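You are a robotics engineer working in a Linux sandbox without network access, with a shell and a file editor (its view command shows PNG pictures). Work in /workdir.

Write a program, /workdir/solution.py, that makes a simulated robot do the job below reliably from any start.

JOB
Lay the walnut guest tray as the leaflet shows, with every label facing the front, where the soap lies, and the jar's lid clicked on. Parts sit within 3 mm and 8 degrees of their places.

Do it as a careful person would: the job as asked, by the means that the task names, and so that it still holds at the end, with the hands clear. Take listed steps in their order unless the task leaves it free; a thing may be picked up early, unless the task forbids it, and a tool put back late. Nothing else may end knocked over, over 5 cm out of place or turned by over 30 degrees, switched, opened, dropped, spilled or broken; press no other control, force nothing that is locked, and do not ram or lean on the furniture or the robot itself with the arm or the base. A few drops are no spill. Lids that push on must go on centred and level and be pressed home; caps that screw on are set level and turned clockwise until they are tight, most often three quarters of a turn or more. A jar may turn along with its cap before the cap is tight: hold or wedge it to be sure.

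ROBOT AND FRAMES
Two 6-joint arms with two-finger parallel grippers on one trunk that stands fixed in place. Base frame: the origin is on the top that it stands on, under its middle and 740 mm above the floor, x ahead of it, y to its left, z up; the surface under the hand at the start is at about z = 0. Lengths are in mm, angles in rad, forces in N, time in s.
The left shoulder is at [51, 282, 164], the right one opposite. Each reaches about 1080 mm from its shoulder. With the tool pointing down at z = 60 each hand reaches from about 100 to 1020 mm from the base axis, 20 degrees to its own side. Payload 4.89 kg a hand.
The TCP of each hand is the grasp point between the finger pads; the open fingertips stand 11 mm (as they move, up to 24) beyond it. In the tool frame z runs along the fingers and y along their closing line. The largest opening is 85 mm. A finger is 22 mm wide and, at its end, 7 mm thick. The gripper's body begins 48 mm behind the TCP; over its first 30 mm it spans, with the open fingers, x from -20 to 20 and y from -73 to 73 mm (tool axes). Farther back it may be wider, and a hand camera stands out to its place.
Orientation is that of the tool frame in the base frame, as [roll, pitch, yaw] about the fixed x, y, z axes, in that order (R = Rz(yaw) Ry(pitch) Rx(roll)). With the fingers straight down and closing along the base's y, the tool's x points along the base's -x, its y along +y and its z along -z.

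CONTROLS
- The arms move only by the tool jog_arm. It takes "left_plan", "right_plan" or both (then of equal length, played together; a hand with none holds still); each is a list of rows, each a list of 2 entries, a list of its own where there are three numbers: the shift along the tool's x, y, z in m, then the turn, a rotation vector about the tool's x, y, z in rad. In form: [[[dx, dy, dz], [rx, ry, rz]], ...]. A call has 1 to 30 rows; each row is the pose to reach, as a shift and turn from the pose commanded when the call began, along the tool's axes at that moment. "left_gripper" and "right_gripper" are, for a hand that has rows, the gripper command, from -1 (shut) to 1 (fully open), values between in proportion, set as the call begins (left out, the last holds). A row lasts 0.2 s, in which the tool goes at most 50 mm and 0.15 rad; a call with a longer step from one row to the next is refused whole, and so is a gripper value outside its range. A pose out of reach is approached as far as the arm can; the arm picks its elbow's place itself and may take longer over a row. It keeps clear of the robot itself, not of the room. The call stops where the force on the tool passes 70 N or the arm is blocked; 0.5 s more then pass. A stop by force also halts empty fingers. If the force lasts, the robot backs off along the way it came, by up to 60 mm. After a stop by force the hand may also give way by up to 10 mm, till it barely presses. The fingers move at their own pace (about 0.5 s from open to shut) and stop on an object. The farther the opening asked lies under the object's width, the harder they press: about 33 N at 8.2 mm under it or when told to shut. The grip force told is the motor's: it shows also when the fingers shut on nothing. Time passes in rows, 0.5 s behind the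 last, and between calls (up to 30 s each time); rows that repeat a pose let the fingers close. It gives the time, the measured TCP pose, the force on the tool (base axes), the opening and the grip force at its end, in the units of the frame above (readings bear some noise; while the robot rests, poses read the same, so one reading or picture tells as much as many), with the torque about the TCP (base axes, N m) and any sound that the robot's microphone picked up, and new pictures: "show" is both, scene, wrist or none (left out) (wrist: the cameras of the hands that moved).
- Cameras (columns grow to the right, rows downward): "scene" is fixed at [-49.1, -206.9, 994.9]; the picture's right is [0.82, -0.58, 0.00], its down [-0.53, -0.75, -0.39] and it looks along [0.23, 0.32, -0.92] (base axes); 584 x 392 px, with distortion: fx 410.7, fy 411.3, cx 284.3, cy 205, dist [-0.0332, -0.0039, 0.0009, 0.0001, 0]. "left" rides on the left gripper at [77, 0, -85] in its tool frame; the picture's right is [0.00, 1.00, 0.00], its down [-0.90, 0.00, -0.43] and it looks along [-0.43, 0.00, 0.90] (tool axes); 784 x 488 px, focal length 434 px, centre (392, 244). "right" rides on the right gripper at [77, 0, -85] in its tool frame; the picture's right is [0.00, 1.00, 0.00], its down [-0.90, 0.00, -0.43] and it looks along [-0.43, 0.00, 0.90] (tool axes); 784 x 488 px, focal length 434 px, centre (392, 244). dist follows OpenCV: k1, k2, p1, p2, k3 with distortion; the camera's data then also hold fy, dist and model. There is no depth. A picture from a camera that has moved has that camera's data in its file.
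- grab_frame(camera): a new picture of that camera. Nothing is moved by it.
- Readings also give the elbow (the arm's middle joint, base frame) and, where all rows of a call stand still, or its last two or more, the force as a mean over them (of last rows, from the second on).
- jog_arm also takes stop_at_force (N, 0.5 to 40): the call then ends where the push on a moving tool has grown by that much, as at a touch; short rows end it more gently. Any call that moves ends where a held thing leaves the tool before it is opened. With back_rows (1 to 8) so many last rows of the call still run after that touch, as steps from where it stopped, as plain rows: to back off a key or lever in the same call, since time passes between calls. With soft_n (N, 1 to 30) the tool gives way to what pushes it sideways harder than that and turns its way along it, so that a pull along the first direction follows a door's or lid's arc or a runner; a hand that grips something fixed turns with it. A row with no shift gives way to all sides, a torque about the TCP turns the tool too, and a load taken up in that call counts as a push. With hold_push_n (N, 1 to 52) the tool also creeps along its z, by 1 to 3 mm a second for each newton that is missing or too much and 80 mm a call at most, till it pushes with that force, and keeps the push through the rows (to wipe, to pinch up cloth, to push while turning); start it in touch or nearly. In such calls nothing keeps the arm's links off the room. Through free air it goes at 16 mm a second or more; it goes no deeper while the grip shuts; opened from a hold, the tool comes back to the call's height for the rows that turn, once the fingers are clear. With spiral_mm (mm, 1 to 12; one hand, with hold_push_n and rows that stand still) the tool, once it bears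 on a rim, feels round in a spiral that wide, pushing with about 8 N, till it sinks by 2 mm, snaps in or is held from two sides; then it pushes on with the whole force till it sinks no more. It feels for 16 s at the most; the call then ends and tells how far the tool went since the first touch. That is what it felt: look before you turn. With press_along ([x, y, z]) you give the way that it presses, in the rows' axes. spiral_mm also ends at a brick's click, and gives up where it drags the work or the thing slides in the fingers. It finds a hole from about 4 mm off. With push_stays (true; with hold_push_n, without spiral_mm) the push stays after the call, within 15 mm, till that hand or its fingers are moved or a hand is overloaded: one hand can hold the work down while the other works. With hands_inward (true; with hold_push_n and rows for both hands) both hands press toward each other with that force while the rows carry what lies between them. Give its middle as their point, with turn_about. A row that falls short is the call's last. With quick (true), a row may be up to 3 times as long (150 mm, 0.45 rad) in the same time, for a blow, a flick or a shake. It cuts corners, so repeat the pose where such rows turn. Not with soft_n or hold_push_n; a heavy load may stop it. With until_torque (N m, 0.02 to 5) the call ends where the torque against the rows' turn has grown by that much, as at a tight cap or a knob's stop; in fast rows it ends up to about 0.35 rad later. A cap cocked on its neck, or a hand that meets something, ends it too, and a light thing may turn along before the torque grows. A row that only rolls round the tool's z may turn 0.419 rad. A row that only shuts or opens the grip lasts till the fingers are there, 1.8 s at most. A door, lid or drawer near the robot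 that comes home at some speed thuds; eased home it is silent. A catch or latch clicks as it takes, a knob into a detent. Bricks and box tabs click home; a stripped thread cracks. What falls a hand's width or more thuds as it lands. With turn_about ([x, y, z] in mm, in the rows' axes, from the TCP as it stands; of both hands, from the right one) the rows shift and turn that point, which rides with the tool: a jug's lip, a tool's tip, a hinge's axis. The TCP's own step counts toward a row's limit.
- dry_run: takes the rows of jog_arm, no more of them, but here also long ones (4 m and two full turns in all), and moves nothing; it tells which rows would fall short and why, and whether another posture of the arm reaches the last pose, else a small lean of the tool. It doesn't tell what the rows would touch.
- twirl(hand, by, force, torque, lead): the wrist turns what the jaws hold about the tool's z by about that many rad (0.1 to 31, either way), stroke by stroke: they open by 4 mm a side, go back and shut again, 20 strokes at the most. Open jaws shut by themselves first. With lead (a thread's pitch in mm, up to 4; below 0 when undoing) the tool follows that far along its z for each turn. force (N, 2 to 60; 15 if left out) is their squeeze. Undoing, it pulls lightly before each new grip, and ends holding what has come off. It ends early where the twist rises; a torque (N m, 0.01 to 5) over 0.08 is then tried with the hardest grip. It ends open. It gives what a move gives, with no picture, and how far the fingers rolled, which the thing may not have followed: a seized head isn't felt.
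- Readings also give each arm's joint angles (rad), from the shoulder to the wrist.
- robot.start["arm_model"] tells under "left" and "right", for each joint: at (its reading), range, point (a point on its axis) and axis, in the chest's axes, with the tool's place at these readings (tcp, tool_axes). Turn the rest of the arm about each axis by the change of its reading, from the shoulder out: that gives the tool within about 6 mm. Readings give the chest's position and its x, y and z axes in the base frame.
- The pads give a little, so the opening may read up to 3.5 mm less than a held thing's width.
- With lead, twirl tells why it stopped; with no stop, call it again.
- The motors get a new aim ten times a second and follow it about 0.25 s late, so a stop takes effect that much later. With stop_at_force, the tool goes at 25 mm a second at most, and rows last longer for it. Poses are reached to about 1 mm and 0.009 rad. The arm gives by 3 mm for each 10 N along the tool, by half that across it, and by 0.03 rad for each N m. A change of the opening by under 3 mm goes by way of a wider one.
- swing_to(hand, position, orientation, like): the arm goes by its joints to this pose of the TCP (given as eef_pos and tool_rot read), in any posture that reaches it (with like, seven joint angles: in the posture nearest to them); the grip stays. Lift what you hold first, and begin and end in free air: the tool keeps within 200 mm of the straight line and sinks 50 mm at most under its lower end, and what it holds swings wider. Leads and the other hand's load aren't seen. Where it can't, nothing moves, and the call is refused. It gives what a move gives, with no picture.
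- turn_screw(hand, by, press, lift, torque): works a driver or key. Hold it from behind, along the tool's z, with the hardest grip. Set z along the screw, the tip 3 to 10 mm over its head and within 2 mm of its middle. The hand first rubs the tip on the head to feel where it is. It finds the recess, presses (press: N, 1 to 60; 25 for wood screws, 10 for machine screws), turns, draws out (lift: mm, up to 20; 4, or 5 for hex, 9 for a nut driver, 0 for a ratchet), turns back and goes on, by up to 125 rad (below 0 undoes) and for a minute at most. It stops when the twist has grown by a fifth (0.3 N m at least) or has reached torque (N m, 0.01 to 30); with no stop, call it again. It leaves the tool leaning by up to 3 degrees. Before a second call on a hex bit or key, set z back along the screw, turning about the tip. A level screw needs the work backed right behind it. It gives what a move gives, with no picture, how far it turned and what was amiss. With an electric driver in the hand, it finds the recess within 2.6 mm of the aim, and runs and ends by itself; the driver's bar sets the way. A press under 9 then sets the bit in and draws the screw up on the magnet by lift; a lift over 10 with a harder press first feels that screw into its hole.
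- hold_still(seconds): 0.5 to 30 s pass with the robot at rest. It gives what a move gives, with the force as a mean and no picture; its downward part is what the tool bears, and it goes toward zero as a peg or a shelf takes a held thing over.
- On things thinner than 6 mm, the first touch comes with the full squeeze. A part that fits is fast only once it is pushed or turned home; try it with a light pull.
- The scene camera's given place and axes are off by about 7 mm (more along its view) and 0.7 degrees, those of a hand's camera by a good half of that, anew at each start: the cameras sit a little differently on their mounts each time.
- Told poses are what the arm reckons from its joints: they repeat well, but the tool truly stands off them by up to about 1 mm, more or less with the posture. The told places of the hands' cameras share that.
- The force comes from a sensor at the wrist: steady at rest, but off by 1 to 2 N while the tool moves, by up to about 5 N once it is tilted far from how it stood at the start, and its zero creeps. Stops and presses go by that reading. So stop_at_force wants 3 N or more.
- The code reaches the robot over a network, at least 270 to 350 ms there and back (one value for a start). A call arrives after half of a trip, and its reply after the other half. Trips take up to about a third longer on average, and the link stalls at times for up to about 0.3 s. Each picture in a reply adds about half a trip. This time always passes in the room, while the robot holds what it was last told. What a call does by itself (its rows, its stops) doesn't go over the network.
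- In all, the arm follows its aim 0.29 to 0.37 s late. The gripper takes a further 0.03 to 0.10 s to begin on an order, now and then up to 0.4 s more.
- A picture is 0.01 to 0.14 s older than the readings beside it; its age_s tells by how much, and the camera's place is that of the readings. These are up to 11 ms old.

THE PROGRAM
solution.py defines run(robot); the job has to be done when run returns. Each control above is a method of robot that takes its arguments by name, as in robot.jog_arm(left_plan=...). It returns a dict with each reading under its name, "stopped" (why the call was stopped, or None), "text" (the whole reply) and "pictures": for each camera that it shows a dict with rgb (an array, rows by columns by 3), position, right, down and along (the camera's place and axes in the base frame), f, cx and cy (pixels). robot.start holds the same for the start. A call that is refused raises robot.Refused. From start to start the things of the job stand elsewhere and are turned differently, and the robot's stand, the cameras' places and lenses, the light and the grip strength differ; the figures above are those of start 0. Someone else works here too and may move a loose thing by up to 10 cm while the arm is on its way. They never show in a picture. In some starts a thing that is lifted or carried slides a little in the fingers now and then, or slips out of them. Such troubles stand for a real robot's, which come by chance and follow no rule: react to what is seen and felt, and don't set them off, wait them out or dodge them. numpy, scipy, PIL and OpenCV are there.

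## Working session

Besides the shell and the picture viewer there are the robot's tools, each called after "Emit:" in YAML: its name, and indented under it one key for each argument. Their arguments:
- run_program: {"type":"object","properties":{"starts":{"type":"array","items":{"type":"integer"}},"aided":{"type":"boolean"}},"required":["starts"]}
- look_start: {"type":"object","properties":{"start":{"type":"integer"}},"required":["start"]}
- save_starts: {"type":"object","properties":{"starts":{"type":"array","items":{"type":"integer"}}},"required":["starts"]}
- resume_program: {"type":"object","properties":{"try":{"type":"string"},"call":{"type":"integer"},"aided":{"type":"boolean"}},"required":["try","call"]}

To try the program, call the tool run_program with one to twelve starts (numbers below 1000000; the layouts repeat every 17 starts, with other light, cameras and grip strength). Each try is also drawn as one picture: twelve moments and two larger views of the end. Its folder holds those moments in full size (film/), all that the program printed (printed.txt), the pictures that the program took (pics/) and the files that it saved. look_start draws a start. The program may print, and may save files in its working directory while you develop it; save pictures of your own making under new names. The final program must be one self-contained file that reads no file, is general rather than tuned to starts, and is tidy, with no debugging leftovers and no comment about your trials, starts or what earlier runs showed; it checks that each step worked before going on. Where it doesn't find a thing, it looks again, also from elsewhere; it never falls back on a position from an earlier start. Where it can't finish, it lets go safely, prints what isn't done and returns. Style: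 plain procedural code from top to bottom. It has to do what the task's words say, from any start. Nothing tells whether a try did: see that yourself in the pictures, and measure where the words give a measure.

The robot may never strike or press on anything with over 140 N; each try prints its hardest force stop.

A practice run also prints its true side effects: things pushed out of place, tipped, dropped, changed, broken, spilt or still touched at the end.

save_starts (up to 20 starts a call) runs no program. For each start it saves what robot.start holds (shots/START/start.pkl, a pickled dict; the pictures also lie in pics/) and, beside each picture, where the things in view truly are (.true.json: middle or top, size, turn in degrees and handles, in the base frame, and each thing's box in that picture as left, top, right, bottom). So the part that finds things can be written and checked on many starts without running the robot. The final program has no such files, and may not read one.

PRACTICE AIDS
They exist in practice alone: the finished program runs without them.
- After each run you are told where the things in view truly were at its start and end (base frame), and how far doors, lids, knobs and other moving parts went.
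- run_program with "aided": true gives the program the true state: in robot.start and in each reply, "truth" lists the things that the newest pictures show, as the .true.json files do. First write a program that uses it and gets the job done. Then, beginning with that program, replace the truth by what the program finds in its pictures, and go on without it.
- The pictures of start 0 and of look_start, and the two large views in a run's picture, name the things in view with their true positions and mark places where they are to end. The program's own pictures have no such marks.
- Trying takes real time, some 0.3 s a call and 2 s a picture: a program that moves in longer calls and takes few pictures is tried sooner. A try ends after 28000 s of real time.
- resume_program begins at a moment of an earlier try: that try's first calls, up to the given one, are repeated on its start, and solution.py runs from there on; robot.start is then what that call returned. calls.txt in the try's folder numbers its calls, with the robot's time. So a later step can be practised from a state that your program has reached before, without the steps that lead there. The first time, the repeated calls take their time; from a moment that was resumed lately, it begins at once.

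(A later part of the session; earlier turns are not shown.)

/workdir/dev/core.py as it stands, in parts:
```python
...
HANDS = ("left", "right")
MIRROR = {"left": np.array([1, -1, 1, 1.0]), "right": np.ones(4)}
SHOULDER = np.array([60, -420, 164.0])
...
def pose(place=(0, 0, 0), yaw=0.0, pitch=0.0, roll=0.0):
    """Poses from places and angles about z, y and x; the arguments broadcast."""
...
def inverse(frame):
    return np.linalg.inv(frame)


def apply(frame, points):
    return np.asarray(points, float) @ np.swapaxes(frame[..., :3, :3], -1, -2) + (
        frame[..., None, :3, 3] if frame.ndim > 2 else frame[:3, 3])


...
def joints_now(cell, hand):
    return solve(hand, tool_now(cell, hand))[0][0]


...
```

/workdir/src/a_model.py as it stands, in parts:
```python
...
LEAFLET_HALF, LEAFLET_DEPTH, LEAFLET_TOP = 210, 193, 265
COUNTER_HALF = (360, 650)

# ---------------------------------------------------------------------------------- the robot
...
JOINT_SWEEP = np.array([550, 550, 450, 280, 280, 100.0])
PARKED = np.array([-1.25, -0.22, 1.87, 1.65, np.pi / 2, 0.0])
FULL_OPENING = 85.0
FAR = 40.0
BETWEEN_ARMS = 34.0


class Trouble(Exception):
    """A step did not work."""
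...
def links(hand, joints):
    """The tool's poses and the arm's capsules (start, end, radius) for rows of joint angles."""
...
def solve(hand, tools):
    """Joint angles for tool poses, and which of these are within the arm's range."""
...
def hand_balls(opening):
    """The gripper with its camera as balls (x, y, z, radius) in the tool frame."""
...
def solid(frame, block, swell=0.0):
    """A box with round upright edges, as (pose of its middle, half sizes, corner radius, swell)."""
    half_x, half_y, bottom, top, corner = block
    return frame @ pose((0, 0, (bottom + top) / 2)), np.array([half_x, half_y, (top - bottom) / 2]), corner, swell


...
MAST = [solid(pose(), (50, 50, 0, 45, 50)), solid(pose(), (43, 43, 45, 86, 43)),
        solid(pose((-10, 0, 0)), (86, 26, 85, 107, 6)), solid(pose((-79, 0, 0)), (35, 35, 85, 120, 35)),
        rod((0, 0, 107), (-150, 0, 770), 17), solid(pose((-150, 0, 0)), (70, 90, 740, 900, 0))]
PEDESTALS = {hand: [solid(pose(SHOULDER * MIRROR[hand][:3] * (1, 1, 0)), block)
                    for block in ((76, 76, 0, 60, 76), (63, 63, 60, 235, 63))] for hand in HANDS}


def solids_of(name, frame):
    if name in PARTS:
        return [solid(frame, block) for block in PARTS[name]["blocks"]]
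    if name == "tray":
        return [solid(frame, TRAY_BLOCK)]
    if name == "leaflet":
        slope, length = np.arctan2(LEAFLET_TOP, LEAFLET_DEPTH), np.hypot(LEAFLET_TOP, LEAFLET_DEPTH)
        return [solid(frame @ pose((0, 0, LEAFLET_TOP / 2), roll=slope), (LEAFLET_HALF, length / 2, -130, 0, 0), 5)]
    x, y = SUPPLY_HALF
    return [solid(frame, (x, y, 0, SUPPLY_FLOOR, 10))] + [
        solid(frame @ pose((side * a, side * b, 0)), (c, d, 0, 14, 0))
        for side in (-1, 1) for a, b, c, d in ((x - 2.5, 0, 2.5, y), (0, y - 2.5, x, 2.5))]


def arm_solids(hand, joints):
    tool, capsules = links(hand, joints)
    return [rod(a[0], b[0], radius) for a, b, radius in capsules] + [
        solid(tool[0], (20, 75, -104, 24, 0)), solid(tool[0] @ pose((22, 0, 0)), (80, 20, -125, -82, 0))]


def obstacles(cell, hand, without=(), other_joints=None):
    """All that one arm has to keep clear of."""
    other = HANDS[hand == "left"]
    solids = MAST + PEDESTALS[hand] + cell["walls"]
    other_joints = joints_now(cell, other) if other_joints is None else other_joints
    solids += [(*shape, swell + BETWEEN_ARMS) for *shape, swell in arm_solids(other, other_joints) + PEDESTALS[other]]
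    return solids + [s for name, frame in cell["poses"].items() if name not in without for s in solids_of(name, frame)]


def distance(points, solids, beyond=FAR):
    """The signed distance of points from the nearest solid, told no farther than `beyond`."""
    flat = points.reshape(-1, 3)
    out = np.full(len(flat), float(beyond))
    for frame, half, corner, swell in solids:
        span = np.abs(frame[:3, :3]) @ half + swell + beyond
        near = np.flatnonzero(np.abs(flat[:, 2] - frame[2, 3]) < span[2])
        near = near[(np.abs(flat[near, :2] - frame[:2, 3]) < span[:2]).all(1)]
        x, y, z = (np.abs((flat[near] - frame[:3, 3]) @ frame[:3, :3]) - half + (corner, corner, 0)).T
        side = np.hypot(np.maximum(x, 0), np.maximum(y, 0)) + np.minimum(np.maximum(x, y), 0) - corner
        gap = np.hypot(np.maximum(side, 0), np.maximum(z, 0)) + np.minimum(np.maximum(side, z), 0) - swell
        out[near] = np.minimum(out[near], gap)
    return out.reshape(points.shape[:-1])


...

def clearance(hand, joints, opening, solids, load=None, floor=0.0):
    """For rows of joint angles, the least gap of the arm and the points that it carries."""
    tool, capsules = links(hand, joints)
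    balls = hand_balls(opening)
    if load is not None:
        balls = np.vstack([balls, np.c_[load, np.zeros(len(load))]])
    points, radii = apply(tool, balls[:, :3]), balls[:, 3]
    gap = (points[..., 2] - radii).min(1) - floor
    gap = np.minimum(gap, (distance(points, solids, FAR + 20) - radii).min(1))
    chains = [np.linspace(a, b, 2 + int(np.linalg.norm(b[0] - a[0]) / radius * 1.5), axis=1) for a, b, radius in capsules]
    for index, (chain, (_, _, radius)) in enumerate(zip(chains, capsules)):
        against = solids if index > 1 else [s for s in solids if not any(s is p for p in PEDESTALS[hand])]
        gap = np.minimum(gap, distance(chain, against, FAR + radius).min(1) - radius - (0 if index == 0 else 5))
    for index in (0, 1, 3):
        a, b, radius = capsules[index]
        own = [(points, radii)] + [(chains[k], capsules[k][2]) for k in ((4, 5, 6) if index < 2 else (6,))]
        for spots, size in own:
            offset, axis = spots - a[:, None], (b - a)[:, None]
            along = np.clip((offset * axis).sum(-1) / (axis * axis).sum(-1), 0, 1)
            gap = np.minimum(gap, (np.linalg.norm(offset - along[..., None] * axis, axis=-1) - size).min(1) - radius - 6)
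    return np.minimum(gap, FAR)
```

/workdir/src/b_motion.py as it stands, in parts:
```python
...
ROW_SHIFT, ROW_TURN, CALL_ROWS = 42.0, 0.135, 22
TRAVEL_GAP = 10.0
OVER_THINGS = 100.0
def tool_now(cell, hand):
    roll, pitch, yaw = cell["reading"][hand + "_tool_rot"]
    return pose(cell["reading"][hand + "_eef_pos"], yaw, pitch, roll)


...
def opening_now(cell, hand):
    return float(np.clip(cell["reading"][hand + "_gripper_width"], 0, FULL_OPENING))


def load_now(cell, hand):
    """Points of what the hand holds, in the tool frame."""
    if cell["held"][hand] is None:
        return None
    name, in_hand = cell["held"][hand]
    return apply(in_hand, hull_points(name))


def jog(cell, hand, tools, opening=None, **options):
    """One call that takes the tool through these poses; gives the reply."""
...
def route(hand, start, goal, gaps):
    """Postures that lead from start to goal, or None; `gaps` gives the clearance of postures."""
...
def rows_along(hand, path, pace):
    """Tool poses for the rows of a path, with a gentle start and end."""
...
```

```bash
cd /workdir; cat src/b_motion.py src/c_camera.py; cat dev/build.py dev/spy.py dev/collect.py dev/probe.py
```

```text
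# ---------------------------------------------------------------------------------- moving

ROW_SHIFT, ROW_TURN, CALL_ROWS = 42.0, 0.135, 22
TRAVEL_GAP = 10.0
OVER_THINGS = 100.0


def tool_now(cell, hand):
    roll, pitch, yaw = cell["reading"][hand + "_tool_rot"]
    return pose(cell["reading"][hand + "_eef_pos"], yaw, pitch, roll)


def joints_now(cell, hand):
    return solve(hand, tool_now(cell, hand))[0][0]


def opening_now(cell, hand):
    return float(np.clip(cell["reading"][hand + "_gripper_width"], 0, FULL_OPENING))


def load_now(cell, hand):
    """Points of what the hand holds, in the tool frame."""
    if cell["held"][hand] is None:
        return None
    name, in_hand = cell["held"][hand]
    return apply(in_hand, hull_points(name))


def jog(cell, hand, tools, opening=None, **options):
    """One call that takes the tool through these poses; gives the reply."""
    origin = inverse(tool_now(cell, hand))
    changes = [change_of(origin @ tool) for tool in tools]
    options[hand + "_plan"] = [[(change[:3] / 1000).tolist(), change[3:].tolist()] for change in changes]
    if opening is not None:
        options[hand + "_gripper"] = float(np.clip(2 * opening / FULL_OPENING - 1, -1, 1))
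    cell["reading"] = cell["robot"].jog_arm(**options)
    return cell["reading"]


def line(start, goal, step=ROW_SHIFT):
    """Poses along a straight line, without the first."""
    change = change_of(inverse(start) @ goal)
    rows = int(max(np.linalg.norm(change[:3]) / step, np.linalg.norm(change[3:]) / ROW_TURN)) + 1
    return [start @ nudge(change * k / rows) for k in range(1, rows + 1)]


def slide(cell, hand, goal, step=25.0, **options):
    """Go straight to a pose; gives the reason for a stop, if there was one."""
    for _ in range(10):
        tools = line(tool_now(cell, hand), goal, step)
        stopped = jog(cell, hand, tools[:CALL_ROWS], **options)["stopped"]
        if stopped or len(tools) <= CALL_ROWS:
            break
    return stopped


def settle(cell, hand, goal, within=0.3):
    """Correct the small errors that are left after a move."""
    for _ in range(4):
        error = change_of(inverse(tool_now(cell, hand)) @ goal)
        if np.linalg.norm(error[:3]) < within and np.linalg.norm(error[3:]) < within / 80:
            return
        jog(cell, hand, line(tool_now(cell, hand), goal, 10.0) + [goal])


def set_opening(cell, hand, opening, rows=4):
    jog(cell, hand, [tool_now(cell, hand)] * rows, opening)


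def between(start, goal, step=12.0):
    """Joint angles from one posture to another, close enough together for a collision check."""
    return np.linspace(start, goal, 2 + int(np.linalg.norm((goal - start) * JOINT_SWEEP) / step))


def length_of(path):
    return np.linalg.norm(np.diff(path, axis=0) * JOINT_SWEEP, axis=1).sum()


def route(hand, start, goal, gaps):
    """Postures that lead from start to goal, or None; `gaps` gives the clearance of postures."""
    end_gaps = gaps(np.array([start, goal]))

    def free(a, b):
        joints = between(a, b)
        need = np.full(len(joints), TRAVEL_GAP)
        for end, gap in zip((start, goal), end_gaps):
            need = np.minimum(need, gap - 0.5 + 0.04 * np.linalg.norm((joints - end) * JOINT_SWEEP, axis=1))
        return (gaps(joints[::5]) > need[::5]).all() and (gaps(joints) > need).all()

    if free(start, goal):
        return [start, goal]
    random = np.random.default_rng(0)
    ends = links(hand, [start, goal])[0]
    lifted, reachable = solve(hand, [raised(end, height) for height in (30, 70, 140, 220) for end in ends])
    count = 900
    mix = random.uniform(0, 1, (count, 1))
    spread = random.uniform(0.05, 1, (count, 1)) * random.normal(size=(count, 6)) * (0.6, 0.35, 0.35, 0, 0, 1.3)
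    drawn = start + mix * (goal - start) + spread
    drawn[:, 3] += spread[:, 1] + spread[:, 2]
    drawn = np.vstack([lifted[reachable], drawn[((drawn > JOINT_LOW) & (drawn < JOINT_HIGH)).all(1)]])
    drawn = drawn[gaps(drawn) > TRAVEL_GAP]
    drawn = sorted(drawn, key=lambda via: length_of([start, via, goal]))
    trees = ([[start]], [[goal]])
    for via in drawn[:40] + drawn[40::3]:
        joined = []
        for tree in trees:
            nearest = sorted(tree, key=lambda branch: length_of([branch[-1], via]))[:2]
            branch = next((branch for branch in nearest if free(branch[-1], via)), None)
            if branch is not None:
                tree.append(branch + [via])
                joined.append(branch)
        if len(joined) == 2:
            path = joined[0] + [via] + joined[1][::-1]
            short = [0]
            while short[-1] < len(path) - 1:
                short.append(next(k for k in range(len(path) - 1, short[-1], -1)
                                  if k == short[-1] + 1 or free(path[short[-1]], path[k])))
            return [path[k] for k in short]
    return None


def rows_along(hand, path, pace):
    """Tool poses for the rows of a path, with a gentle start and end."""
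    tools = links(hand, np.vstack([between(a, b, 3.0) for a, b in zip(path, path[1:])]))[0]
    steps = inverse(tools[:-1]) @ tools[1:]
    effort = np.maximum(np.linalg.norm(steps[:, :3, 3], axis=1) / (ROW_SHIFT * pace),
                        Rotation.from_matrix(steps[:, :3, :3]).magnitude() / ROW_TURN)
    spent = np.r_[0, np.cumsum(effort)]
    shares = np.r_[0.4, np.ones(int(spent[-1] / 0.93) + 1), 0.4]
    marks = np.cumsum(shares) / shares.sum() * spent[-1]
    return tools[np.minimum(np.searchsorted(spent, marks), len(tools) - 1)]


def travel_gaps(cell, hand, opening):
    solids, load = obstacles(cell, hand), load_now(cell, hand)
    return lambda joints: clearance(hand, joints, opening, solids, load, OVER_THINGS)


def travel(cell, hand, goal, opening=None):
    """Take the tool to a pose above the things, by a way that keeps clear of all that is known."""
    joints, reachable = solve(hand, goal)
    gaps = travel_gaps(cell, hand, max(opening or 0, opening_now(cell, hand)))
    path = route(hand, joints_now(cell, hand), joints[0], gaps) if reachable[0] else None
    if path is None:
        raise Trouble("no clear way for the %s hand" % hand)
    tools = rows_along(hand, path, 0.7 if cell["held"][hand] else 1.0)
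    for part in np.array_split(tools, -(-len(tools) // CALL_ROWS)):
        reply = jog(cell, hand, part, opening)
        if reply["stopped"] or np.linalg.norm(tool_now(cell, hand)[:3, 3] - part[-1][:3, 3]) > 12:
            raise Trouble("the %s arm stopped on its way: %s" % (hand, reply["stopped"]))


def park(cell, hand):
    """Take an arm out of the other's way and out of the scene camera's view."""
    if np.abs(joints_now(cell, hand) - PARKED)[:5].max() > 0.05:
        parked = np.r_[PARKED[:5], np.clip(joints_now(cell, hand)[5], -2.5, 2.5)]
        travel(cell, hand, links(hand, parked)[0][0])


def take_turn(cell, hand):
    """Let this hand be the one that works."""
    park(cell, HANDS[hand == "left"])


# ---------------------------------------------------------------------------------- cameras

MOUNT = pose((77, 0, -85), pitch=-0.4445) @ pose(yaw=np.pi / 2)
PICTURE_SIZE = (784, 488)


def finger_solids(tool, opening, swell):
    side, tip = opening / 2, tip_reach(opening)
    return [solid(tool @ pose((0, sign * y, 0)), block, swell) for sign in (-1, 1) for y, block in (
        (side + 6.5, (11, 6.5, tip - 40, tip, 0)), (side + 16, (19, 18, -90, tip - 36, 0)))]


def camera_of(view):
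    """A view's camera pose, corrected by what is known of its mount."""
    return view["told"] @ view["mount"]


def project(view, points, camera=None):
    """Pixel positions and depths of points."""
    camera = camera_of(view) if camera is None else camera
    local = (points - camera[:3, 3]) @ camera[:3, :3]
    depth = local[..., 2]
    x, y = (np.clip(local[..., k] / np.maximum(depth, 1e-3), -2, 2) for k in (0, 1))
    if view["dist"] is not None:
        k1, k2, p1, p2, k3 = view["dist"]
        r2 = x * x + y * y
        gain = 1 + r2 * (k1 + r2 * (k2 + r2 * k3))
        x, y = x * gain + 2 * p1 * x * y + p2 * (r2 + 2 * x * x), y * gain + p1 * (r2 + 2 * y * y) + 2 * p2 * x * y
    return np.stack([x, y], -1) * view["focal"] + view["centre"], depth


def on_level(view, pixels, height):
    """Where the rays of pixels meet a level plane."""
    (fx, fy), (cx, cy) = view["focal"], view["centre"]
    flat = cv2.undistortPoints(np.reshape(pixels, (-1, 1, 2)).astype(float),
                               np.array([[fx, 0, cx], [0, fy, cy], [0, 0, 1.0]]), view["dist"])[:, 0]
    camera = camera_of(view)
    rays = np.c_[flat, np.ones(len(flat))] @ camera[:3, :3].T
    return camera[:3, 3] + rays * ((height - camera[2, 3]) / np.minimum(rays[:, 2:], -1e-3))


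def blocked(eye, points, solids):
    """Which of the points are hidden from the eye."""
    hidden = np.zeros(len(points), bool)
    slabs = np.array([[1, 0, 0], [0, 1, 0], [0, 0, 1], [0.7071, 0.7071, 0], [0.7071, -0.7071, 0]]).T
    for frame, half, corner, swell in solids:
        diagonal = 0.7071 * (half[0] + half[1] - 2 * corner) + corner
        reach = np.r_[half, diagonal, diagonal] + swell
        axes = frame[:3, :3] @ slabs
        start, ray = (eye - frame[:3, 3]) @ axes, (points - eye) @ axes + 1e-9
        first, second = (-reach - start) / ray, (reach - start) / ray
        enter, leave = np.minimum(first, second).max(1), np.maximum(first, second).min(1)
        hidden |= (enter < leave) & (enter > 0) & (enter < 0.995)
    return hidden


def in_sight(view, points, solids=(), border=4):
    pixels, depth = project(view, points)
    seen = (depth > 20) & (pixels > border).all(1) & (pixels < np.subtract(view["size"], border + 1)).all(1)
    seen[seen] = ~blocked(camera_of(view)[:3, 3], points[seen], view["blockers"] + list(solids))
    return seen


def robot_blockers(cell, hand, joints, opening):
    """The parts of the robot that may hide things from a camera."""
    solids = MAST[:5] + PEDESTALS["left"] + PEDESTALS["right"]
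    for other in HANDS:
        if other == hand:
            tool, capsules = links(hand, joints)
            solids += [rod(a[0], b[0], radius) for a, b, radius in capsules[:4]]
            solids += finger_solids(tool[0], opening, 1.5 if hand in cell["calibrated"] else 5.0)
        else:
            solids += arm_solids(other, joints_now(cell, other))
    return solids


def new_view(cell, name, picture):
    """A picture with its camera's data, and what of the robot stood in it."""
    told = np.eye(4)
    told[:3] = np.c_[picture["right"], picture["down"], picture["along"], picture["position"]]
    joints, opening = (joints_now(cell, name), opening_now(cell, name)) if name in HANDS else (None, None)
    return dict(camera=name, rgb=picture["rgb"], size=picture["rgb"].shape[1::-1], told=told, mount=cell["mounts"][name],
                focal=np.array([picture["f"], picture.get("fy", picture["f"])]),
                centre=np.array([picture["cx"], picture["cy"]]) - 0.5,
                dist=np.array(picture["dist"], float) if "dist" in picture else None,
                tool=tool_now(cell, name) if name in HANDS else None,
                blockers=robot_blockers(cell, name, joints, opening))


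def snap(cell, name):
    """A new view from a camera at rest."""
    cell["reading"] = cell["robot"].hold_still(seconds=0.5)
    return new_view(cell, name, cell["robot"].grab_frame(camera=name)["pictures"][name])


def planned_view(cell, hand, joints):
    """The geometry of the view that a hand would have in a posture."""
    return dict(told=links(hand, joints)[0][0] @ MOUNT, mount=np.eye(4), size=PICTURE_SIZE, focal=434.0,
                centre=np.divide(PICTURE_SIZE, 2), dist=None, blockers=robot_blockers(cell, hand, joints, FULL_OPENING))


def viewpoints(cell, hand, target, ranges):
    """Clear postures, with their tool poses, in which the hand's camera has the target near its middle."""
    grid = np.array(list(itertools.product(np.radians(np.arange(0, 360, 20)), (0.0, 0.3, 0.55), (-0.25, 0.05), ranges)))
    turns = pose(yaw=grid[:, 0], pitch=-grid[:, 1]) @ DOWN
    aim = MOUNT[:3, 3] + grid[:, 3:] * (np.cos(grid[:, 2:3]) * MOUNT[:3, 2] + np.sin(grid[:, 2:3]) * MOUNT[:3, 1])
    tools = pose(target) @ turns @ pose(-aim)
    joints, reachable = solve(hand, tools)
    joints, tools = joints[reachable], tools[reachable]
    if len(joints):
        clear = clearance(hand, joints, FULL_OPENING, obstacles(cell, hand, other_joints=PARKED), None, OVER_THINGS) > TRAVEL_GAP + 2
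        joints, tools = joints[clear], tools[clear]
    return joints, tools


def go_and_look(cell, targets, worth, ranges=(230, 290, 360), hands=HANDS):
    """Take a view of one of the targets from where `worth(view)` is high and the way is short."""
    options = []
    for hand in hands:
        here = joints_now(cell, hand)
        change_over = 0.0 if np.abs(joints_now(cell, HANDS[hand == "left"]) - PARKED)[:5].max() < 0.05 else 0.15
        for target in targets:
            for joints, tool in zip(*viewpoints(cell, hand, target, ranges)):
                options.append((change_over + length_of([here, joints]) / 3000, hand, joints, tool))
    options = [options[k] for k in np.random.default_rng(len(cell["views"])).permutation(len(options))[:160]]
    rated = [(worth(planned_view(cell, hand, joints)), cost, hand, tool) for cost, hand, joints, tool in options]
    rated = sorted((option for option in rated if option[0] > 0), key=lambda option: option[1] - option[0])
    for _, _, hand, tool in rated[:6]:
        try:
            take_turn(cell, hand)
            travel(cell, hand, tool, FULL_OPENING)
        except Trouble as trouble:
            print("looking from elsewhere:", trouble)
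            continue
        return snap(cell, hand)
    return None
import sys,glob
src=''.join(open(f).read() for f in sorted(glob.glob('/workdir/src/*.py')))
open('/workdir/dev/core.py','w').write(src)
for t in sys.argv[1:]: src+='\n\n'+open(t).read()
open('/workdir/solution.py','w').write(src)
import pickle,time,json,re,traceback,builtins
NAMES={'walnut guest tray':'tray','body lotion bottle':'lotion','mouth rinse bottle':'rinse','dental kit carton':'dental kit','shower cap carton':'shower cap','wrapped face soap':'soap','cotton pad jar':'jar','bamboo jar lid':'lid','guest tray leaflet':'leaflet','white supply tray':'supply'}
LOG=open('log.txt','w')
np.set_printoptions(suppress=True,precision=2,linewidth=170)
def log(*a): builtins.print(*a,file=LOG,flush=True)
def truth_poses(r):
    return {NAMES[t['name']]:pose((t['centre'][0],t['centre'][1],t['foot_top_z'][0]),np.radians(t['yaw'])) for t in r.get('truth',[]) if t['name'] in NAMES}
class Spy:
    def __init__(s,robot): s.r=robot; s.start=robot.start; s.Refused=robot.Refused; s.truth=truth_poses(robot.start); s.n=0; s.last=robot.start.get('truth'); s.odd=[]
    def __getattr__(s,n):
        def f(**k):
            o=getattr(s.r,n)(**k); s.n+=1
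            if n not in ('grab_frame','dry_run'):
                odd=[l for l in o['text'].split('\n') if not re.match(r'(clock|left_|right_|chest|left joints|right joints|head pan|stops so|truth)',l)]
                if odd: log('  !',s.n,o['clock'],odd); s.odd+=odd
            if o.get('pictures'): s.truth.update(truth_poses(o)); s.last=o.get('truth')
            return o
        return f
import pickle,time,json,re
NAMES={'walnut guest tray':'tray','body lotion bottle':'lotion','mouth rinse bottle':'rinse','dental kit carton':'dental kit','shower cap carton':'shower cap','wrapped face soap':'soap','cotton pad jar':'jar','bamboo jar lid':'lid','guest tray leaflet':'leaflet','white supply tray':'supply'}
def truth_poses(r):
    return {NAMES[t['name']]:pose((t['centre'][0],t['centre'][1],t['foot_top_z'][0]),np.radians(t['yaw'])) for t in r.get('truth',[]) if t['name'] in NAMES}
class Spy:
    def __init__(s,robot): s.r=robot; s.start=robot.start; s.Refused=robot.Refused; s.truth=truth_poses(robot.start)
    def __getattr__(s,n):
        def f(**k):
            o=getattr(s.r,n)(**k)
            if n=='jog_arm':
                odd=[l for l in o['text'].split('\n') if not re.match(r'(clock|left_|right_|chest|left joints|right joints)',l)]
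                if odd: print('  !',o['clock'],odd,o['left_joint angles'],o['right_joint angles'])
            if n=='grab_frame': s.truth.update(truth_poses(o)); s.last=o.get('truth')
            return o
        return f
def run(robot):
    robot=Spy(robot)
    cell=dict(robot=robot,reading=robot.start,poses=robot.truth,walls=[],held=dict(left=None,right=None),calibrated=set(),mounts={n:np.eye(4) for n in HANDS+('scene',)},views=[])
    if 'leaflet' not in robot.truth:
        print('no leaflet'); robot.truth['leaflet']=pose((-166,-57,0),np.pi/2)
    x=650 if robot.truth['leaflet'][0,3]>0 else -330
    cell['walls']=[solid(pose((x+np.sign(x)*100,0,0)),(100,2000,0,2000,0))]+[solid(pose((0,y,0)),(2000,100,0,2000,0)) for y in (-1000,1000)]
    def keep(v,tag):
        if v is None: print('no view',tag); return
        v['truth']=dict(robot.truth); v['tag']=tag; v['listed']=robot.last; cell['views'].append(v)
    robot.last=robot.start['truth']
    for n in ('scene','left','right'): keep(new_view(cell,n,robot.start['pictures'][n]),'start')
    for h in HANDS: park(cell,h)
    keep(snap(cell,'scene'),'parked')
    def others(name): return [s for n,f in cell['poses'].items() if n!=name for s in solids_of(n,f)]
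    for hand in ('right','left'):
        used=[]
        for k in range(4):
            T=cell['poses']['tray']; pts=apply(T,list(itertools.product(np.linspace(-128,128,6),(-61,0,61),(21,))))
            def worth(v):
                d=camera_of(v)[:3,0]
                return in_sight(v,pts,others('tray')).mean()*2+min([np.linalg.norm(d-u) for u in used]+[1.5])
            v=go_and_look(cell,[T[:3,3]+(0,0,21)],worth,hands=[hand])
            keep(v,'tray')
            if v: used.append(camera_of(v)[:3,0])
    for name in list(PARTS):
        if name not in cell['poses']: print('unknown',name); continue
        T=cell['poses'][name]; pts=apply(T,hull_points(name))
        keep(go_and_look(cell,[pts.mean(0)],lambda v:in_sight(v,pts,others(name)).mean()*2+np.random.rand()*.3),name)
    pickle.dump(cell['views'],open('views.pkl','wb'))
    print('done',len(cell['views']),sorted(robot.truth))
def run(robot):
    robot=Spy(robot)
    cell=dict(robot=robot,reading=robot.start,poses=robot.truth,walls=[],held=dict(left=None,right=None),calibrated=set(),mounts={n:np.eye(4) for n in HANDS+('scene',)},views=[])
    cell['walls']=[solid(pose((750,0,0)),(100,2000,0,2000,0)),solid(pose((0,-820,0)),(2000,100,0,2000,0))]
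    def goq(h,q,pace=1):
        tools=rows_along(h,[joints_now(cell,h),np.array(q)],pace)
        for part in np.array_split(tools,-(-len(tools)//CALL_ROWS)): r=jog(cell,h,part)
        return r
    travel(cell,'right',pose((300,-20,260),np.pi/2,-.9)@DOWN)
    views=[snap(cell,'right')]
    log({k:v[:3,3] for k,v in robot.truth.items()})
    for lean in (0.0,-0.22):
        for q1 in (-.3,-.5,-.7,-.9,-1.1,-1.25,-.3):
            goq('left',[q1,lean,1.65-lean,1.65,np.pi/2,0])
            v=snap(cell,'right'); views.append(v)
            log(lean,q1,[(t['name'],t['centre'],t['tilt']) for t in robot.last if t['centre'][1]>300])
    pickle.dump(views,open('views.pkl','wb'))
```

```bash
cd /workdir; python3 -c "
import json,glob
for s in range(17):
    f=sorted(glob.glob(f'shots/{s}/pics/*.true.json'))
    d={}
    for x in f:
        j=json.load(open(x))
        for t in (j if isinstance(j,list) else j['things']): d[t['name']]=t
    print(s,' '.join(f\"{k.split()[-2] if len(k.split())>2 else k}({t['centre'][0]:.0f},{t['centre'][1]:.0f},{t['yaw']:.0f})\" for k,t in sorted(d.items())))
"; ls shots/0 shots/0/pics; cat shots/0/pics/*scene*.true.json | head -c 1500
```

```text
0 jar(127,74,79) lotion(300,330,166) pad(126,180,-90) kit(-41,235,-16) tray(481,19,-92) rinse(315,-14,-77) cap(285,152,-109) guest(152,-145,-83) supply(160,190,-90) face(124,285,-90)
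1 jar(126,90,-90) lotion(33,263,6) pad(126,180,-90) kit(317,41,129) tray(486,30,-92) rinse(293,-40,-67) cap(288,116,26) guest(132,-162,-82) face(124,285,-90)
2 jar(101,93,-151) lotion(288,246,55) pad(134,164,-102) kit(379,384,-52) tray(491,-28,-88) rinse(212,77,-12) cap(126,7,164) guest(191,-200,-93) face(153,267,-102)
3 jar(126,86,-90) lotion(-20,264,-84) pad(125,176,-90) tray(408,-105,-107) rinse(369,212,126) cap(330,334,-89) guest(167,-161,-92) face(141,260,-107)
4 jar(126,40,-90) lotion(298,137,16) pad(125,103,0) kit(-31,111,-120) tray(470,25,-81) rinse(301,-141,-173) cap(282,21,6) guest(135,-176,-79) supply(160,140,-90) face(122,199,-53)
5 jar(105,65,141) lotion(283,259,156) pad(110,180,-84) kit(169,97,-112) tray(496,3,-90) cap(264,80,150) guest(135,-121,-97) face(98,249,37)
6 jar(118,77,-94) lotion(-54,203,-66) pad(124,167,-94) kit(312,160,19) tray(478,-81,-98) rinse(371,243,-155) cap(214,198,171) guest(175,-166,-32) face(129,271,-94)
7 jar(133,108,-131) lotion(59,194,143) pad(126,180,-90) kit(-26,259,113) tray(472,-100,-97) rinse(281,51,-62) cap(323,225,-5) guest(178,-223,141) supply(160,190,-90) face(143,293,109)
8 jar(111,67,-89) lotion(-35,142,-158) pad(109,157,-89) kit(249,136,10) tray(461,-105,-82) rinse(270,-51,-22) cap(360,211,105) guest(143,-151,-96) face(105,262,-89)
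9 jar(140,103,94) lotion(380,258,142) pad(134,177,-92) kit(50,173,112) tray(509,-53,-89) rinse(209,215,166) cap(181,-38,-117) guest(205,-193,-10) face(136,282,-92)
10 jar(126,90,-90) lotion(28,127,-35) pad(109,198,153) kit(-37,108,49) tray(497,-126,-91) rinse(356,88,143) cap(283,-123,89) guest(128,-107,-89) face(124,285,-90)
11 jar(212,71,37) lotion(87,98,-6) pad(217,145,-173) kit(-7,298,38) tray(478,-62,-81) rinse(258,-30,164) cap(272,370,31) guest(150,-143,-85) supply(248,186,-87) face(212,243,-88)
12 jar(174,-90,90) lotion(90,-117,2) pad(155,-177,87) kit(334,-273,-83) rinse(43,164,-16) cap(-3,-211,0) guest(168,119,84) face(176,-285,90)
13 jar(126,40,-90) lotion(309,302,177) pad(134,119,-10) kit(15,116,156) tray(421,-149,-94) rinse(385,114,-121) cap(221,-136,107) guest(108,-180,-85) face(124,235,-90)
14 jar(116,66,-17) lotion(175,234,-160) pad(126,149,110) kit(306,160,-152) tray(390,-93,-92) rinse(273,395,5) cap(36,116,1) guest(150,-167,-85) face(124,269,-88)
15 jar(124,85,-89) lotion(-26,114,-140) pad(122,175,-89) kit(307,119,-58) tray(493,-49,-95) rinse(197,150,83) cap(385,231,154) guest(153,-187,77)
16 jar(143,113,111) lotion(371,245,159) pad(138,196,68) kit(-34,232,128) tray(446,-118,-79) rinse(268,-123,121) cap(215,378,-135) guest(143,-154,-92)
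shots/0:
pics
start.pkl

shots/0/pics:
000_left.json
000_left.png
000_left.true.json
000_right.json
000_right.png
000_right.true.json
000_scene.json
000_scene.png
000_scene.true.json
{"time_s": 0.0, "things": [{"name": "walnut guest tray", "centre": [152.0, -145.0, 11.0], "size": [256.0, 122.0, 21.0], "yaw": -83.0, "tilt": 0, "foot_top_z": [0.0, 21.0], "box": [283, 246, 382, 341]}, {"name": "body lotion bottle", "centre": [300.0, 330.0, 41.0], "size": [30.0, 30.0, 82.0], "yaw": 166.0, "tilt": 0, "foot_top_z": [0.0, 82.0], "box": [270, 113, 283, 138]}, {"name": "mouth rinse bottle", "centre": [315.0, -14.0, 41.0], "size": [30.0, 30.0, 82.0], "yaw": -77.0, "tilt": 0, "foot_top_z": [0.0, 82.0], "box": [349, 208, 369, 231]}, {"name": "dental kit carton", "centre": [-41.0, 235.0, 45.0], "size": [44.0, 24.0, 90.0], "yaw": -16.0, "tilt": 0, "foot_top_z": [0.0, 90.0], "box": [170, 203, 197, 230]}, {"name": "shower cap carton", "centre": [285.0, 152.0, 31.0], "size": [44.0, 24.0, 62.0], "yaw": -109.0, "tilt": 0, "foot_top_z": [0.0, 62.0], "box": [303, 163, 318, 190]}, {"name": "wrapped face soap", "centre": [124.0, 285.0, 19.0], "size": [58.0, 36.0, 30.0], "yaw": -90.0, "tilt": 0, "foot_top_z": [4.0, 34.0], "box": [226, 160, 243, 188]}, {"name": "cotton pad jar", "centre": [126.0, 180.0, 27.0], "size": [45.0, 45.0, 46.0], "yaw": -90.0, "tilt": 0, "foot_top_z": [4.0, 50.0], "box": [243, 190, 263, 213]}, {"name": "bamboo jar lid", "centre": [127.0, 74.0, 13.0], "size": [45.0, 45.0, 17.0], "yaw": 79.0, "tilt": 0, "foot_top_z": [4.0, 21.0], "box": [269, 226, 286, 244]}, {"name": "guest tray leaflet", "centre": [481.0, 19.0, 133.0], "size": [420.0, 193.0, 265.0], "yaw"
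```

View /workdir/start0/pics/000_scene.png

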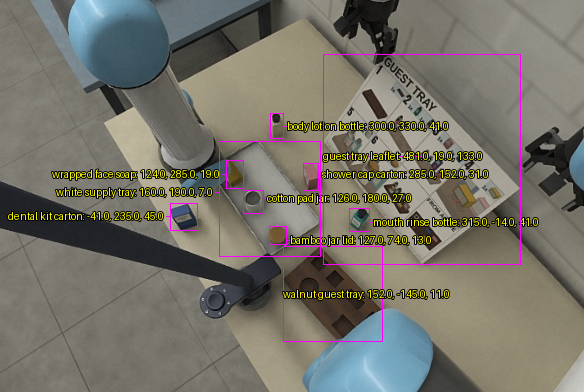

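```bash
cd /workdir; cat > tmp/h.py <<'E'
import sys; sys.path.insert(0,'dev')
from core import *
import pickle,json,glob
np.set_printoptions(suppress=True,precision=2,linewidth=170)
for s in range(17):
    st=pickle.load(open(f'shots/{s}/start.pkl','rb'))
    cell=dict(reading=st)
    d={}
    for x in glob.glob(f'shots/{s}/pics/*.true.json'):
        for t in json.load(open(x))['things']: d[t['name']]=t
    out=[]
    for h in HANDS:
        q=joints_now(cell,h)
        up=pose(SHOULDER,yaw=q[0])@pose((0,138,0))
        for k,t in d.items():
            if t['size'][2]>55 and t['size'][0]<50:
                p=apply(inverse(up),np.array([t['centre']])*MIRROR[h][:3])[0]
                r=np.hypot(*(np.array(t['centre'][:2])*MIRROR[h][:2]-SHOULDER[:2]))
                if r<215: out.append((h,k,p[:2].round(),round(r)))
    print(s,joints_now(cell,'left')[:3],joints_now(cell,'right')[:3],out)
E
python3 tmp/h.py; cat runs/009_start5/log.txt | cut -c1-220
```

```text
0 [ 0.07 -0.09  1.83] [ 0.14 -0.03  1.61] [('left', 'dental kit carton', array([-88.,  53.]), 211)]
1 [-0.36 -0.19  1.94] [ 0.01 -0.07  1.83] [('left', 'body lotion bottle', array([-81.,  -1.]), 159)]
2 [0.29 0.13 1.5 ] [ 0.03 -0.13  1.81] []
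3 [-0.3  -0.06  1.66] [0.58 0.21 1.37] [('left', 'body lotion bottle', array([-123.,  -13.]), 175)]
4 [0.58 0.24 1.57] [-0.56 -0.05  1.83] []
5 [-0.52 -0.01  1.72] [0.65 0.06 1.51] []
6 [-0.33 -0.17  1.99] [0.41 0.27 1.27] []
7 [ 0.01 -0.06  1.87] [ 0.27 -0.12  1.92] [('left', 'dental kit carton', array([-85.,  24.]), 183)]
8 [ 0.04 -0.12  1.8 ] [-0.02  0.1   1.68] []
9 [ 0.12 -0.04  1.73] [0.09 0.07 1.55] []
10 [0.24 0.07 1.58] [0.18 0.02 1.55] []
11 [-0.09 -0.04  1.75] [ 0.01 -0.07  1.83] [('left', 'dental kit carton', array([-77., -22.]), 139)]
12 [0.02 0.29 1.46] [0.21 0.2  1.51] []
13 [0.47 0.33 1.18] [-0.17 -0.2   1.83] []
14 [-0.54 -0.34  1.96] [0.62 0.27 1.37] [('left', 'mouth rinse bottle', array([169.,  -6.]), 214)]
15 [-0.02 -0.18  1.79] [0.44 0.08 1.74] []
16 [-0.05 -0.2   1.84] [0.22 0.06 1.66] [('left', 'dental kit carton', array([-102.,   46.]), 210), ('left', 'shower cap carton', array([153., -89.]), 161)]
{'tray': array([ 135., -121.,    0.]), 'lotion': array([283., 259.,   0.]), 'dental kit': array([169.,  97.,   4.]), 'shower cap': array([264.,  80.,   0.]), 'soap': array([ 98., 249.,   4.]), 'jar': array([110., 180.,  
0.0 -0.3 [('mouth rinse bottle', [175.0, 367.0, 41.0], 0)]
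0.0 -0.5 [('mouth rinse bottle', [175.0, 367.0, 41.0], 0)]
0.0 -0.7 [('mouth rinse bottle', [175.0, 367.0, 41.0], 0)]
  ! 13 19.1 ['the left upper arm leant on something, up to 9 N']
0.0 -0.9 [('mouth rinse bottle', [177.0, 373.0, 41.0], 0)]
  ! 16 22.8 ['the left upper arm leant on something, up to 14 N']
  ! 17 24.1 ['the left upper arm leant on something, up to 7 N']
0.0 -1.1 [('mouth rinse bottle', [184.0, 397.0, 41.0], 0)]
  ! 19 26.3 ['the left upper arm leant on something, up to 12 N']
  ! 20 27.6 ['the left upper arm leant on something, up to 11 N']
0.0 -1.25 [('mouth rinse bottle', [186.0, 415.0, 41.0], 0)]
  ! 22 32.0 ['the left upper arm leant on something, up to 29 N']
0.0 -0.3 [('mouth rinse bottle', [186.0, 418.0, 41.0], 0)]
-0.22 -0.3 [('mouth rinse bottle', [186.0, 418.0, 41.0], 0)]
-0.22 -0.5 [('mouth rinse bottle', [186.0, 418.0, 41.0], 0)]
-0.22 -0.7 [('mouth rinse bottle', [186.0, 418.0, 41.0], 0)]
-0.22 -0.9 [('mouth rinse bottle', [186.0, 418.0, 41.0], 0)]
-0.22 -1.1 [('mouth rinse bottle', [186.0, 418.0, 41.0], 0)]
-0.22 -1.25 [('mouth rinse bottle', [186.0, 418.0, 41.0], 0)]
-0.22 -0.3 [('mouth rinse bottle', [186.0, 418.0, 41.0], 0)]
```

```bash
cd /workdir; python3 - <<'E'
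import re
a=open('src/a_model.py').read()
a=a.replace("COUNTER_HALF = (360, 650)\n","")
a=a.replace("PARKED = np.array([-1.25, -0.22, 1.87, 1.65, np.pi / 2, 0.0])","UPRIGHT = np.array([0.0, -0.3, 0.9, 0.6, np.pi / 2, 0.0])")
a=a.replace("BETWEEN_ARMS = 34.0","BETWEEN_ARMS = 34.0\nHOUSING = 88.0")
i=a.index("def solids_of")
a=a[:i]+'''ENVELOPE = [solid(pose((x, y, 0)), (half_x, half_y, 0, 2000, 0)) for x, y, half_x, half_y in (
    (740, 0, 100, 900), (-430, 0, 100, 900), (0, 845, 900, 100), (0, -845, 900, 100))]


'''.lstrip('\n')+a[i:]
a=a.replace("for hand in HANDS}\n\n\nENVELOPE","for hand in HANDS}\nENVELOPE")
i=a.index("def obstacles"); j=a.index("def distance")
a=a[:i]+'''def other_hand(hand):
    return HANDS[hand == "left"]


def things(cell, without=()):
    """The solids of all that stands on the counter."""
    return [shape for name, frame in cell["poses"].items() if name not in without for shape in solids_of(name, frame)]


def robot_solids(hand, other_joints=None):
    """What of the robot an arm has to keep clear of, with the other arm only if its posture is given."""
    other = other_hand(hand)
    solids = PEDESTALS[other] + ([] if other_joints is None else arm_solids(other, other_joints))
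    return PEDESTALS[hand] + MAST + [(*shape, swell + BETWEEN_ARMS) for *shape, swell in solids]


'''+a[j:]
i=a.index("def clearance")
a=a[:i]+'''def clearance(hand, joints, opening, robot, room, load=None, floor=0.0):
    """For rows of joint angles, the least gap of the arm and the points that it carries."""
    tool, capsules = links(hand, joints)
    balls = hand_balls(opening)
    if load is not None:
        balls = np.vstack([balls, np.c_[load, np.zeros(len(load))]])
    points, radii = apply(tool, balls[:, :3]), balls[:, 3]
    gaps = [points[..., 2] - radii - floor, distance(points, robot + room, FAR + 20) - radii]
    chains = [np.linspace(a, b, 2 + int(np.linalg.norm(b[0] - a[0]) / radius * 1.5), axis=1) for a, b, radius in capsules]
    for index, (chain, (_, _, radius)) in enumerate(zip(chains, capsules)):
        gaps.append(distance(chain, robot if index > 1 else robot[2:], FAR + radius) - radius - (5 if index else 0))
        if index:
            padded = HOUSING if index == 1 else radius + 18
            gaps.append(distance(chain[:, 2 * (index == 1):], room, FAR + padded) - padded)
    for index in (0, 1, 3):
        a, b, radius = capsules[index]
        hand_sizes = np.where(radii > 0, radii, 20 * (index < 2))
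        for spots, size in [(points, hand_sizes)] + [(chains[k], capsules[k][2]) for k in ((4, 5, 6) if index < 2 else (6,))]:
            offset, axis = spots - a[:, None], (b - a)[:, None]
            along = np.clip((offset * axis).sum(-1) / (axis * axis).sum(-1), 0, 1)
            gaps.append(np.linalg.norm(offset - along[..., None] * axis, axis=-1) - size - radius - 6)
    return np.minimum(np.hstack(gaps).min(1), FAR)
'''
open('src/a_model.py','w').write(a)

b=open('src/b_motion.py').read()
i=b.index("def travel_gaps")
b=b[:i]+'''def swing_range(cell, hand):
    """The turret angles within which the low shoulder housing sweeps over nothing tall or unseen."""
    turns = joints_now(cell, hand)[0] + np.arange(-300, 301) * 0.02
    housing = apply(pose(SHOULDER, yaw=turns), [(0, 110, 0), (0, 145, 0)]) * MIRROR[hand][:3]
    gap = distance(housing, things(cell), 2 * HOUSING).min(1) - HOUSING
    barred = gap < min(5.0, gap[300] - 0.2)
    near = np.linalg.norm(housing[:, 1, None, :2] - cell["unseen"][:, :2], axis=-1) < 55
    barred |= (near & ~near[300]).any(1)
    barred[[0, -1]] = True
    stops = np.flatnonzero(barred)
    return turns[stops[stops < 300].max() + 1] - 1e-3, turns[stops[stops > 300].min() - 1] + 1e-3


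def postures(hand, tools, swing):
    """Joint angles for tool poses, and which of these the arm can swing to."""
    joints, reachable = solve(hand, tools)
    return joints, reachable & (joints[:, 0] > swing[0]) & (joints[:, 0] < swing[1])


def go(cell, hand, goal, opening=None):
    """Take an arm to a posture above the things, by a way that keeps clear of all that is known."""
    robot, room = robot_solids(hand, joints_now(cell, other_hand(hand))), ENVELOPE + things(cell)
    width, load = max(opening or 0, opening_now(cell, hand)), load_now(cell, hand)
    path = route(hand, joints_now(cell, hand), goal, swing_range(cell, hand),
                 lambda joints: clearance(hand, joints, width, robot, room, load, OVER_THINGS))
    if path is None:
        raise Trouble("no clear way for the %s hand" % hand)
    tools = rows_along(hand, path, 0.7 if cell["held"][hand] else 1.0)
    for part in np.array_split(tools, -(-len(tools) // CALL_ROWS)):
        reply = jog(cell, hand, part, opening)
        if reply["stopped"] or np.linalg.norm(tool_now(cell, hand)[:3, 3] - part[-1][:3, 3]) > 12:
            raise Trouble("the %s arm stopped on its way: %s" % (hand, reply["stopped"]))


def stand_by(cell, hand, goals, opening):
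    """A posture for the other arm in which it leaves room for these postures, or None."""
    other = other_hand(hand)
    now = joints_now(cell, other)
    turns = np.unique(np.clip(np.r_[now[0], np.arange(-2.4, 2.0, 0.4)], *swing_range(cell, other)))
    options = UPRIGHT + turns[np.argsort(np.abs(turns - now[0]))][:, None] * np.eye(6)[0]
    options = options[clearance(other, options, FULL_OPENING, robot_solids(other), ENVELOPE) > 3]
    gaps = []
    for option in options:
        gaps.append(clearance(hand, goals, opening, arm_margins(other, option), []).min())
        if gaps[-1] >= 30:
            break
    return options[np.argmax(gaps)] if gaps and max(gaps) > 4 else None


def travel(cell, hand, tools, opening=None):
    """Take the tool to the first of these poses, with the other arm out of the way of them all."""
    goals, reachable = postures(hand, tools, swing_range(cell, hand))
    aside = stand_by(cell, hand, goals, opening or opening_now(cell, hand)) if reachable.all() else None
    if aside is None:
        raise Trouble("no room for the %s hand" % hand)
    if np.abs(aside - joints_now(cell, other_hand(hand))).max() > 0.05:
        go(cell, other_hand(hand), aside)
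    go(cell, hand, goals[0], opening)
'''
b=b.replace("def route(hand, start, goal, gaps):","def route(hand, start, goal, swing, gaps):")
b=b.replace("    drawn = drawn[gaps(drawn) > TRAVEL_GAP]","    drawn[:, 0] = np.clip(drawn[:, 0], *swing)\n    drawn = drawn[gaps(drawn) > TRAVEL_GAP]")
open('src/b_motion.py','w').write(b)
E
grep -n "robot\[2:\]" src/a_model.py
```

```text
255:        gaps.append(distance(chain, robot if index > 1 else robot[2:], FAR + radius) - radius - (5 if index else 0))
```

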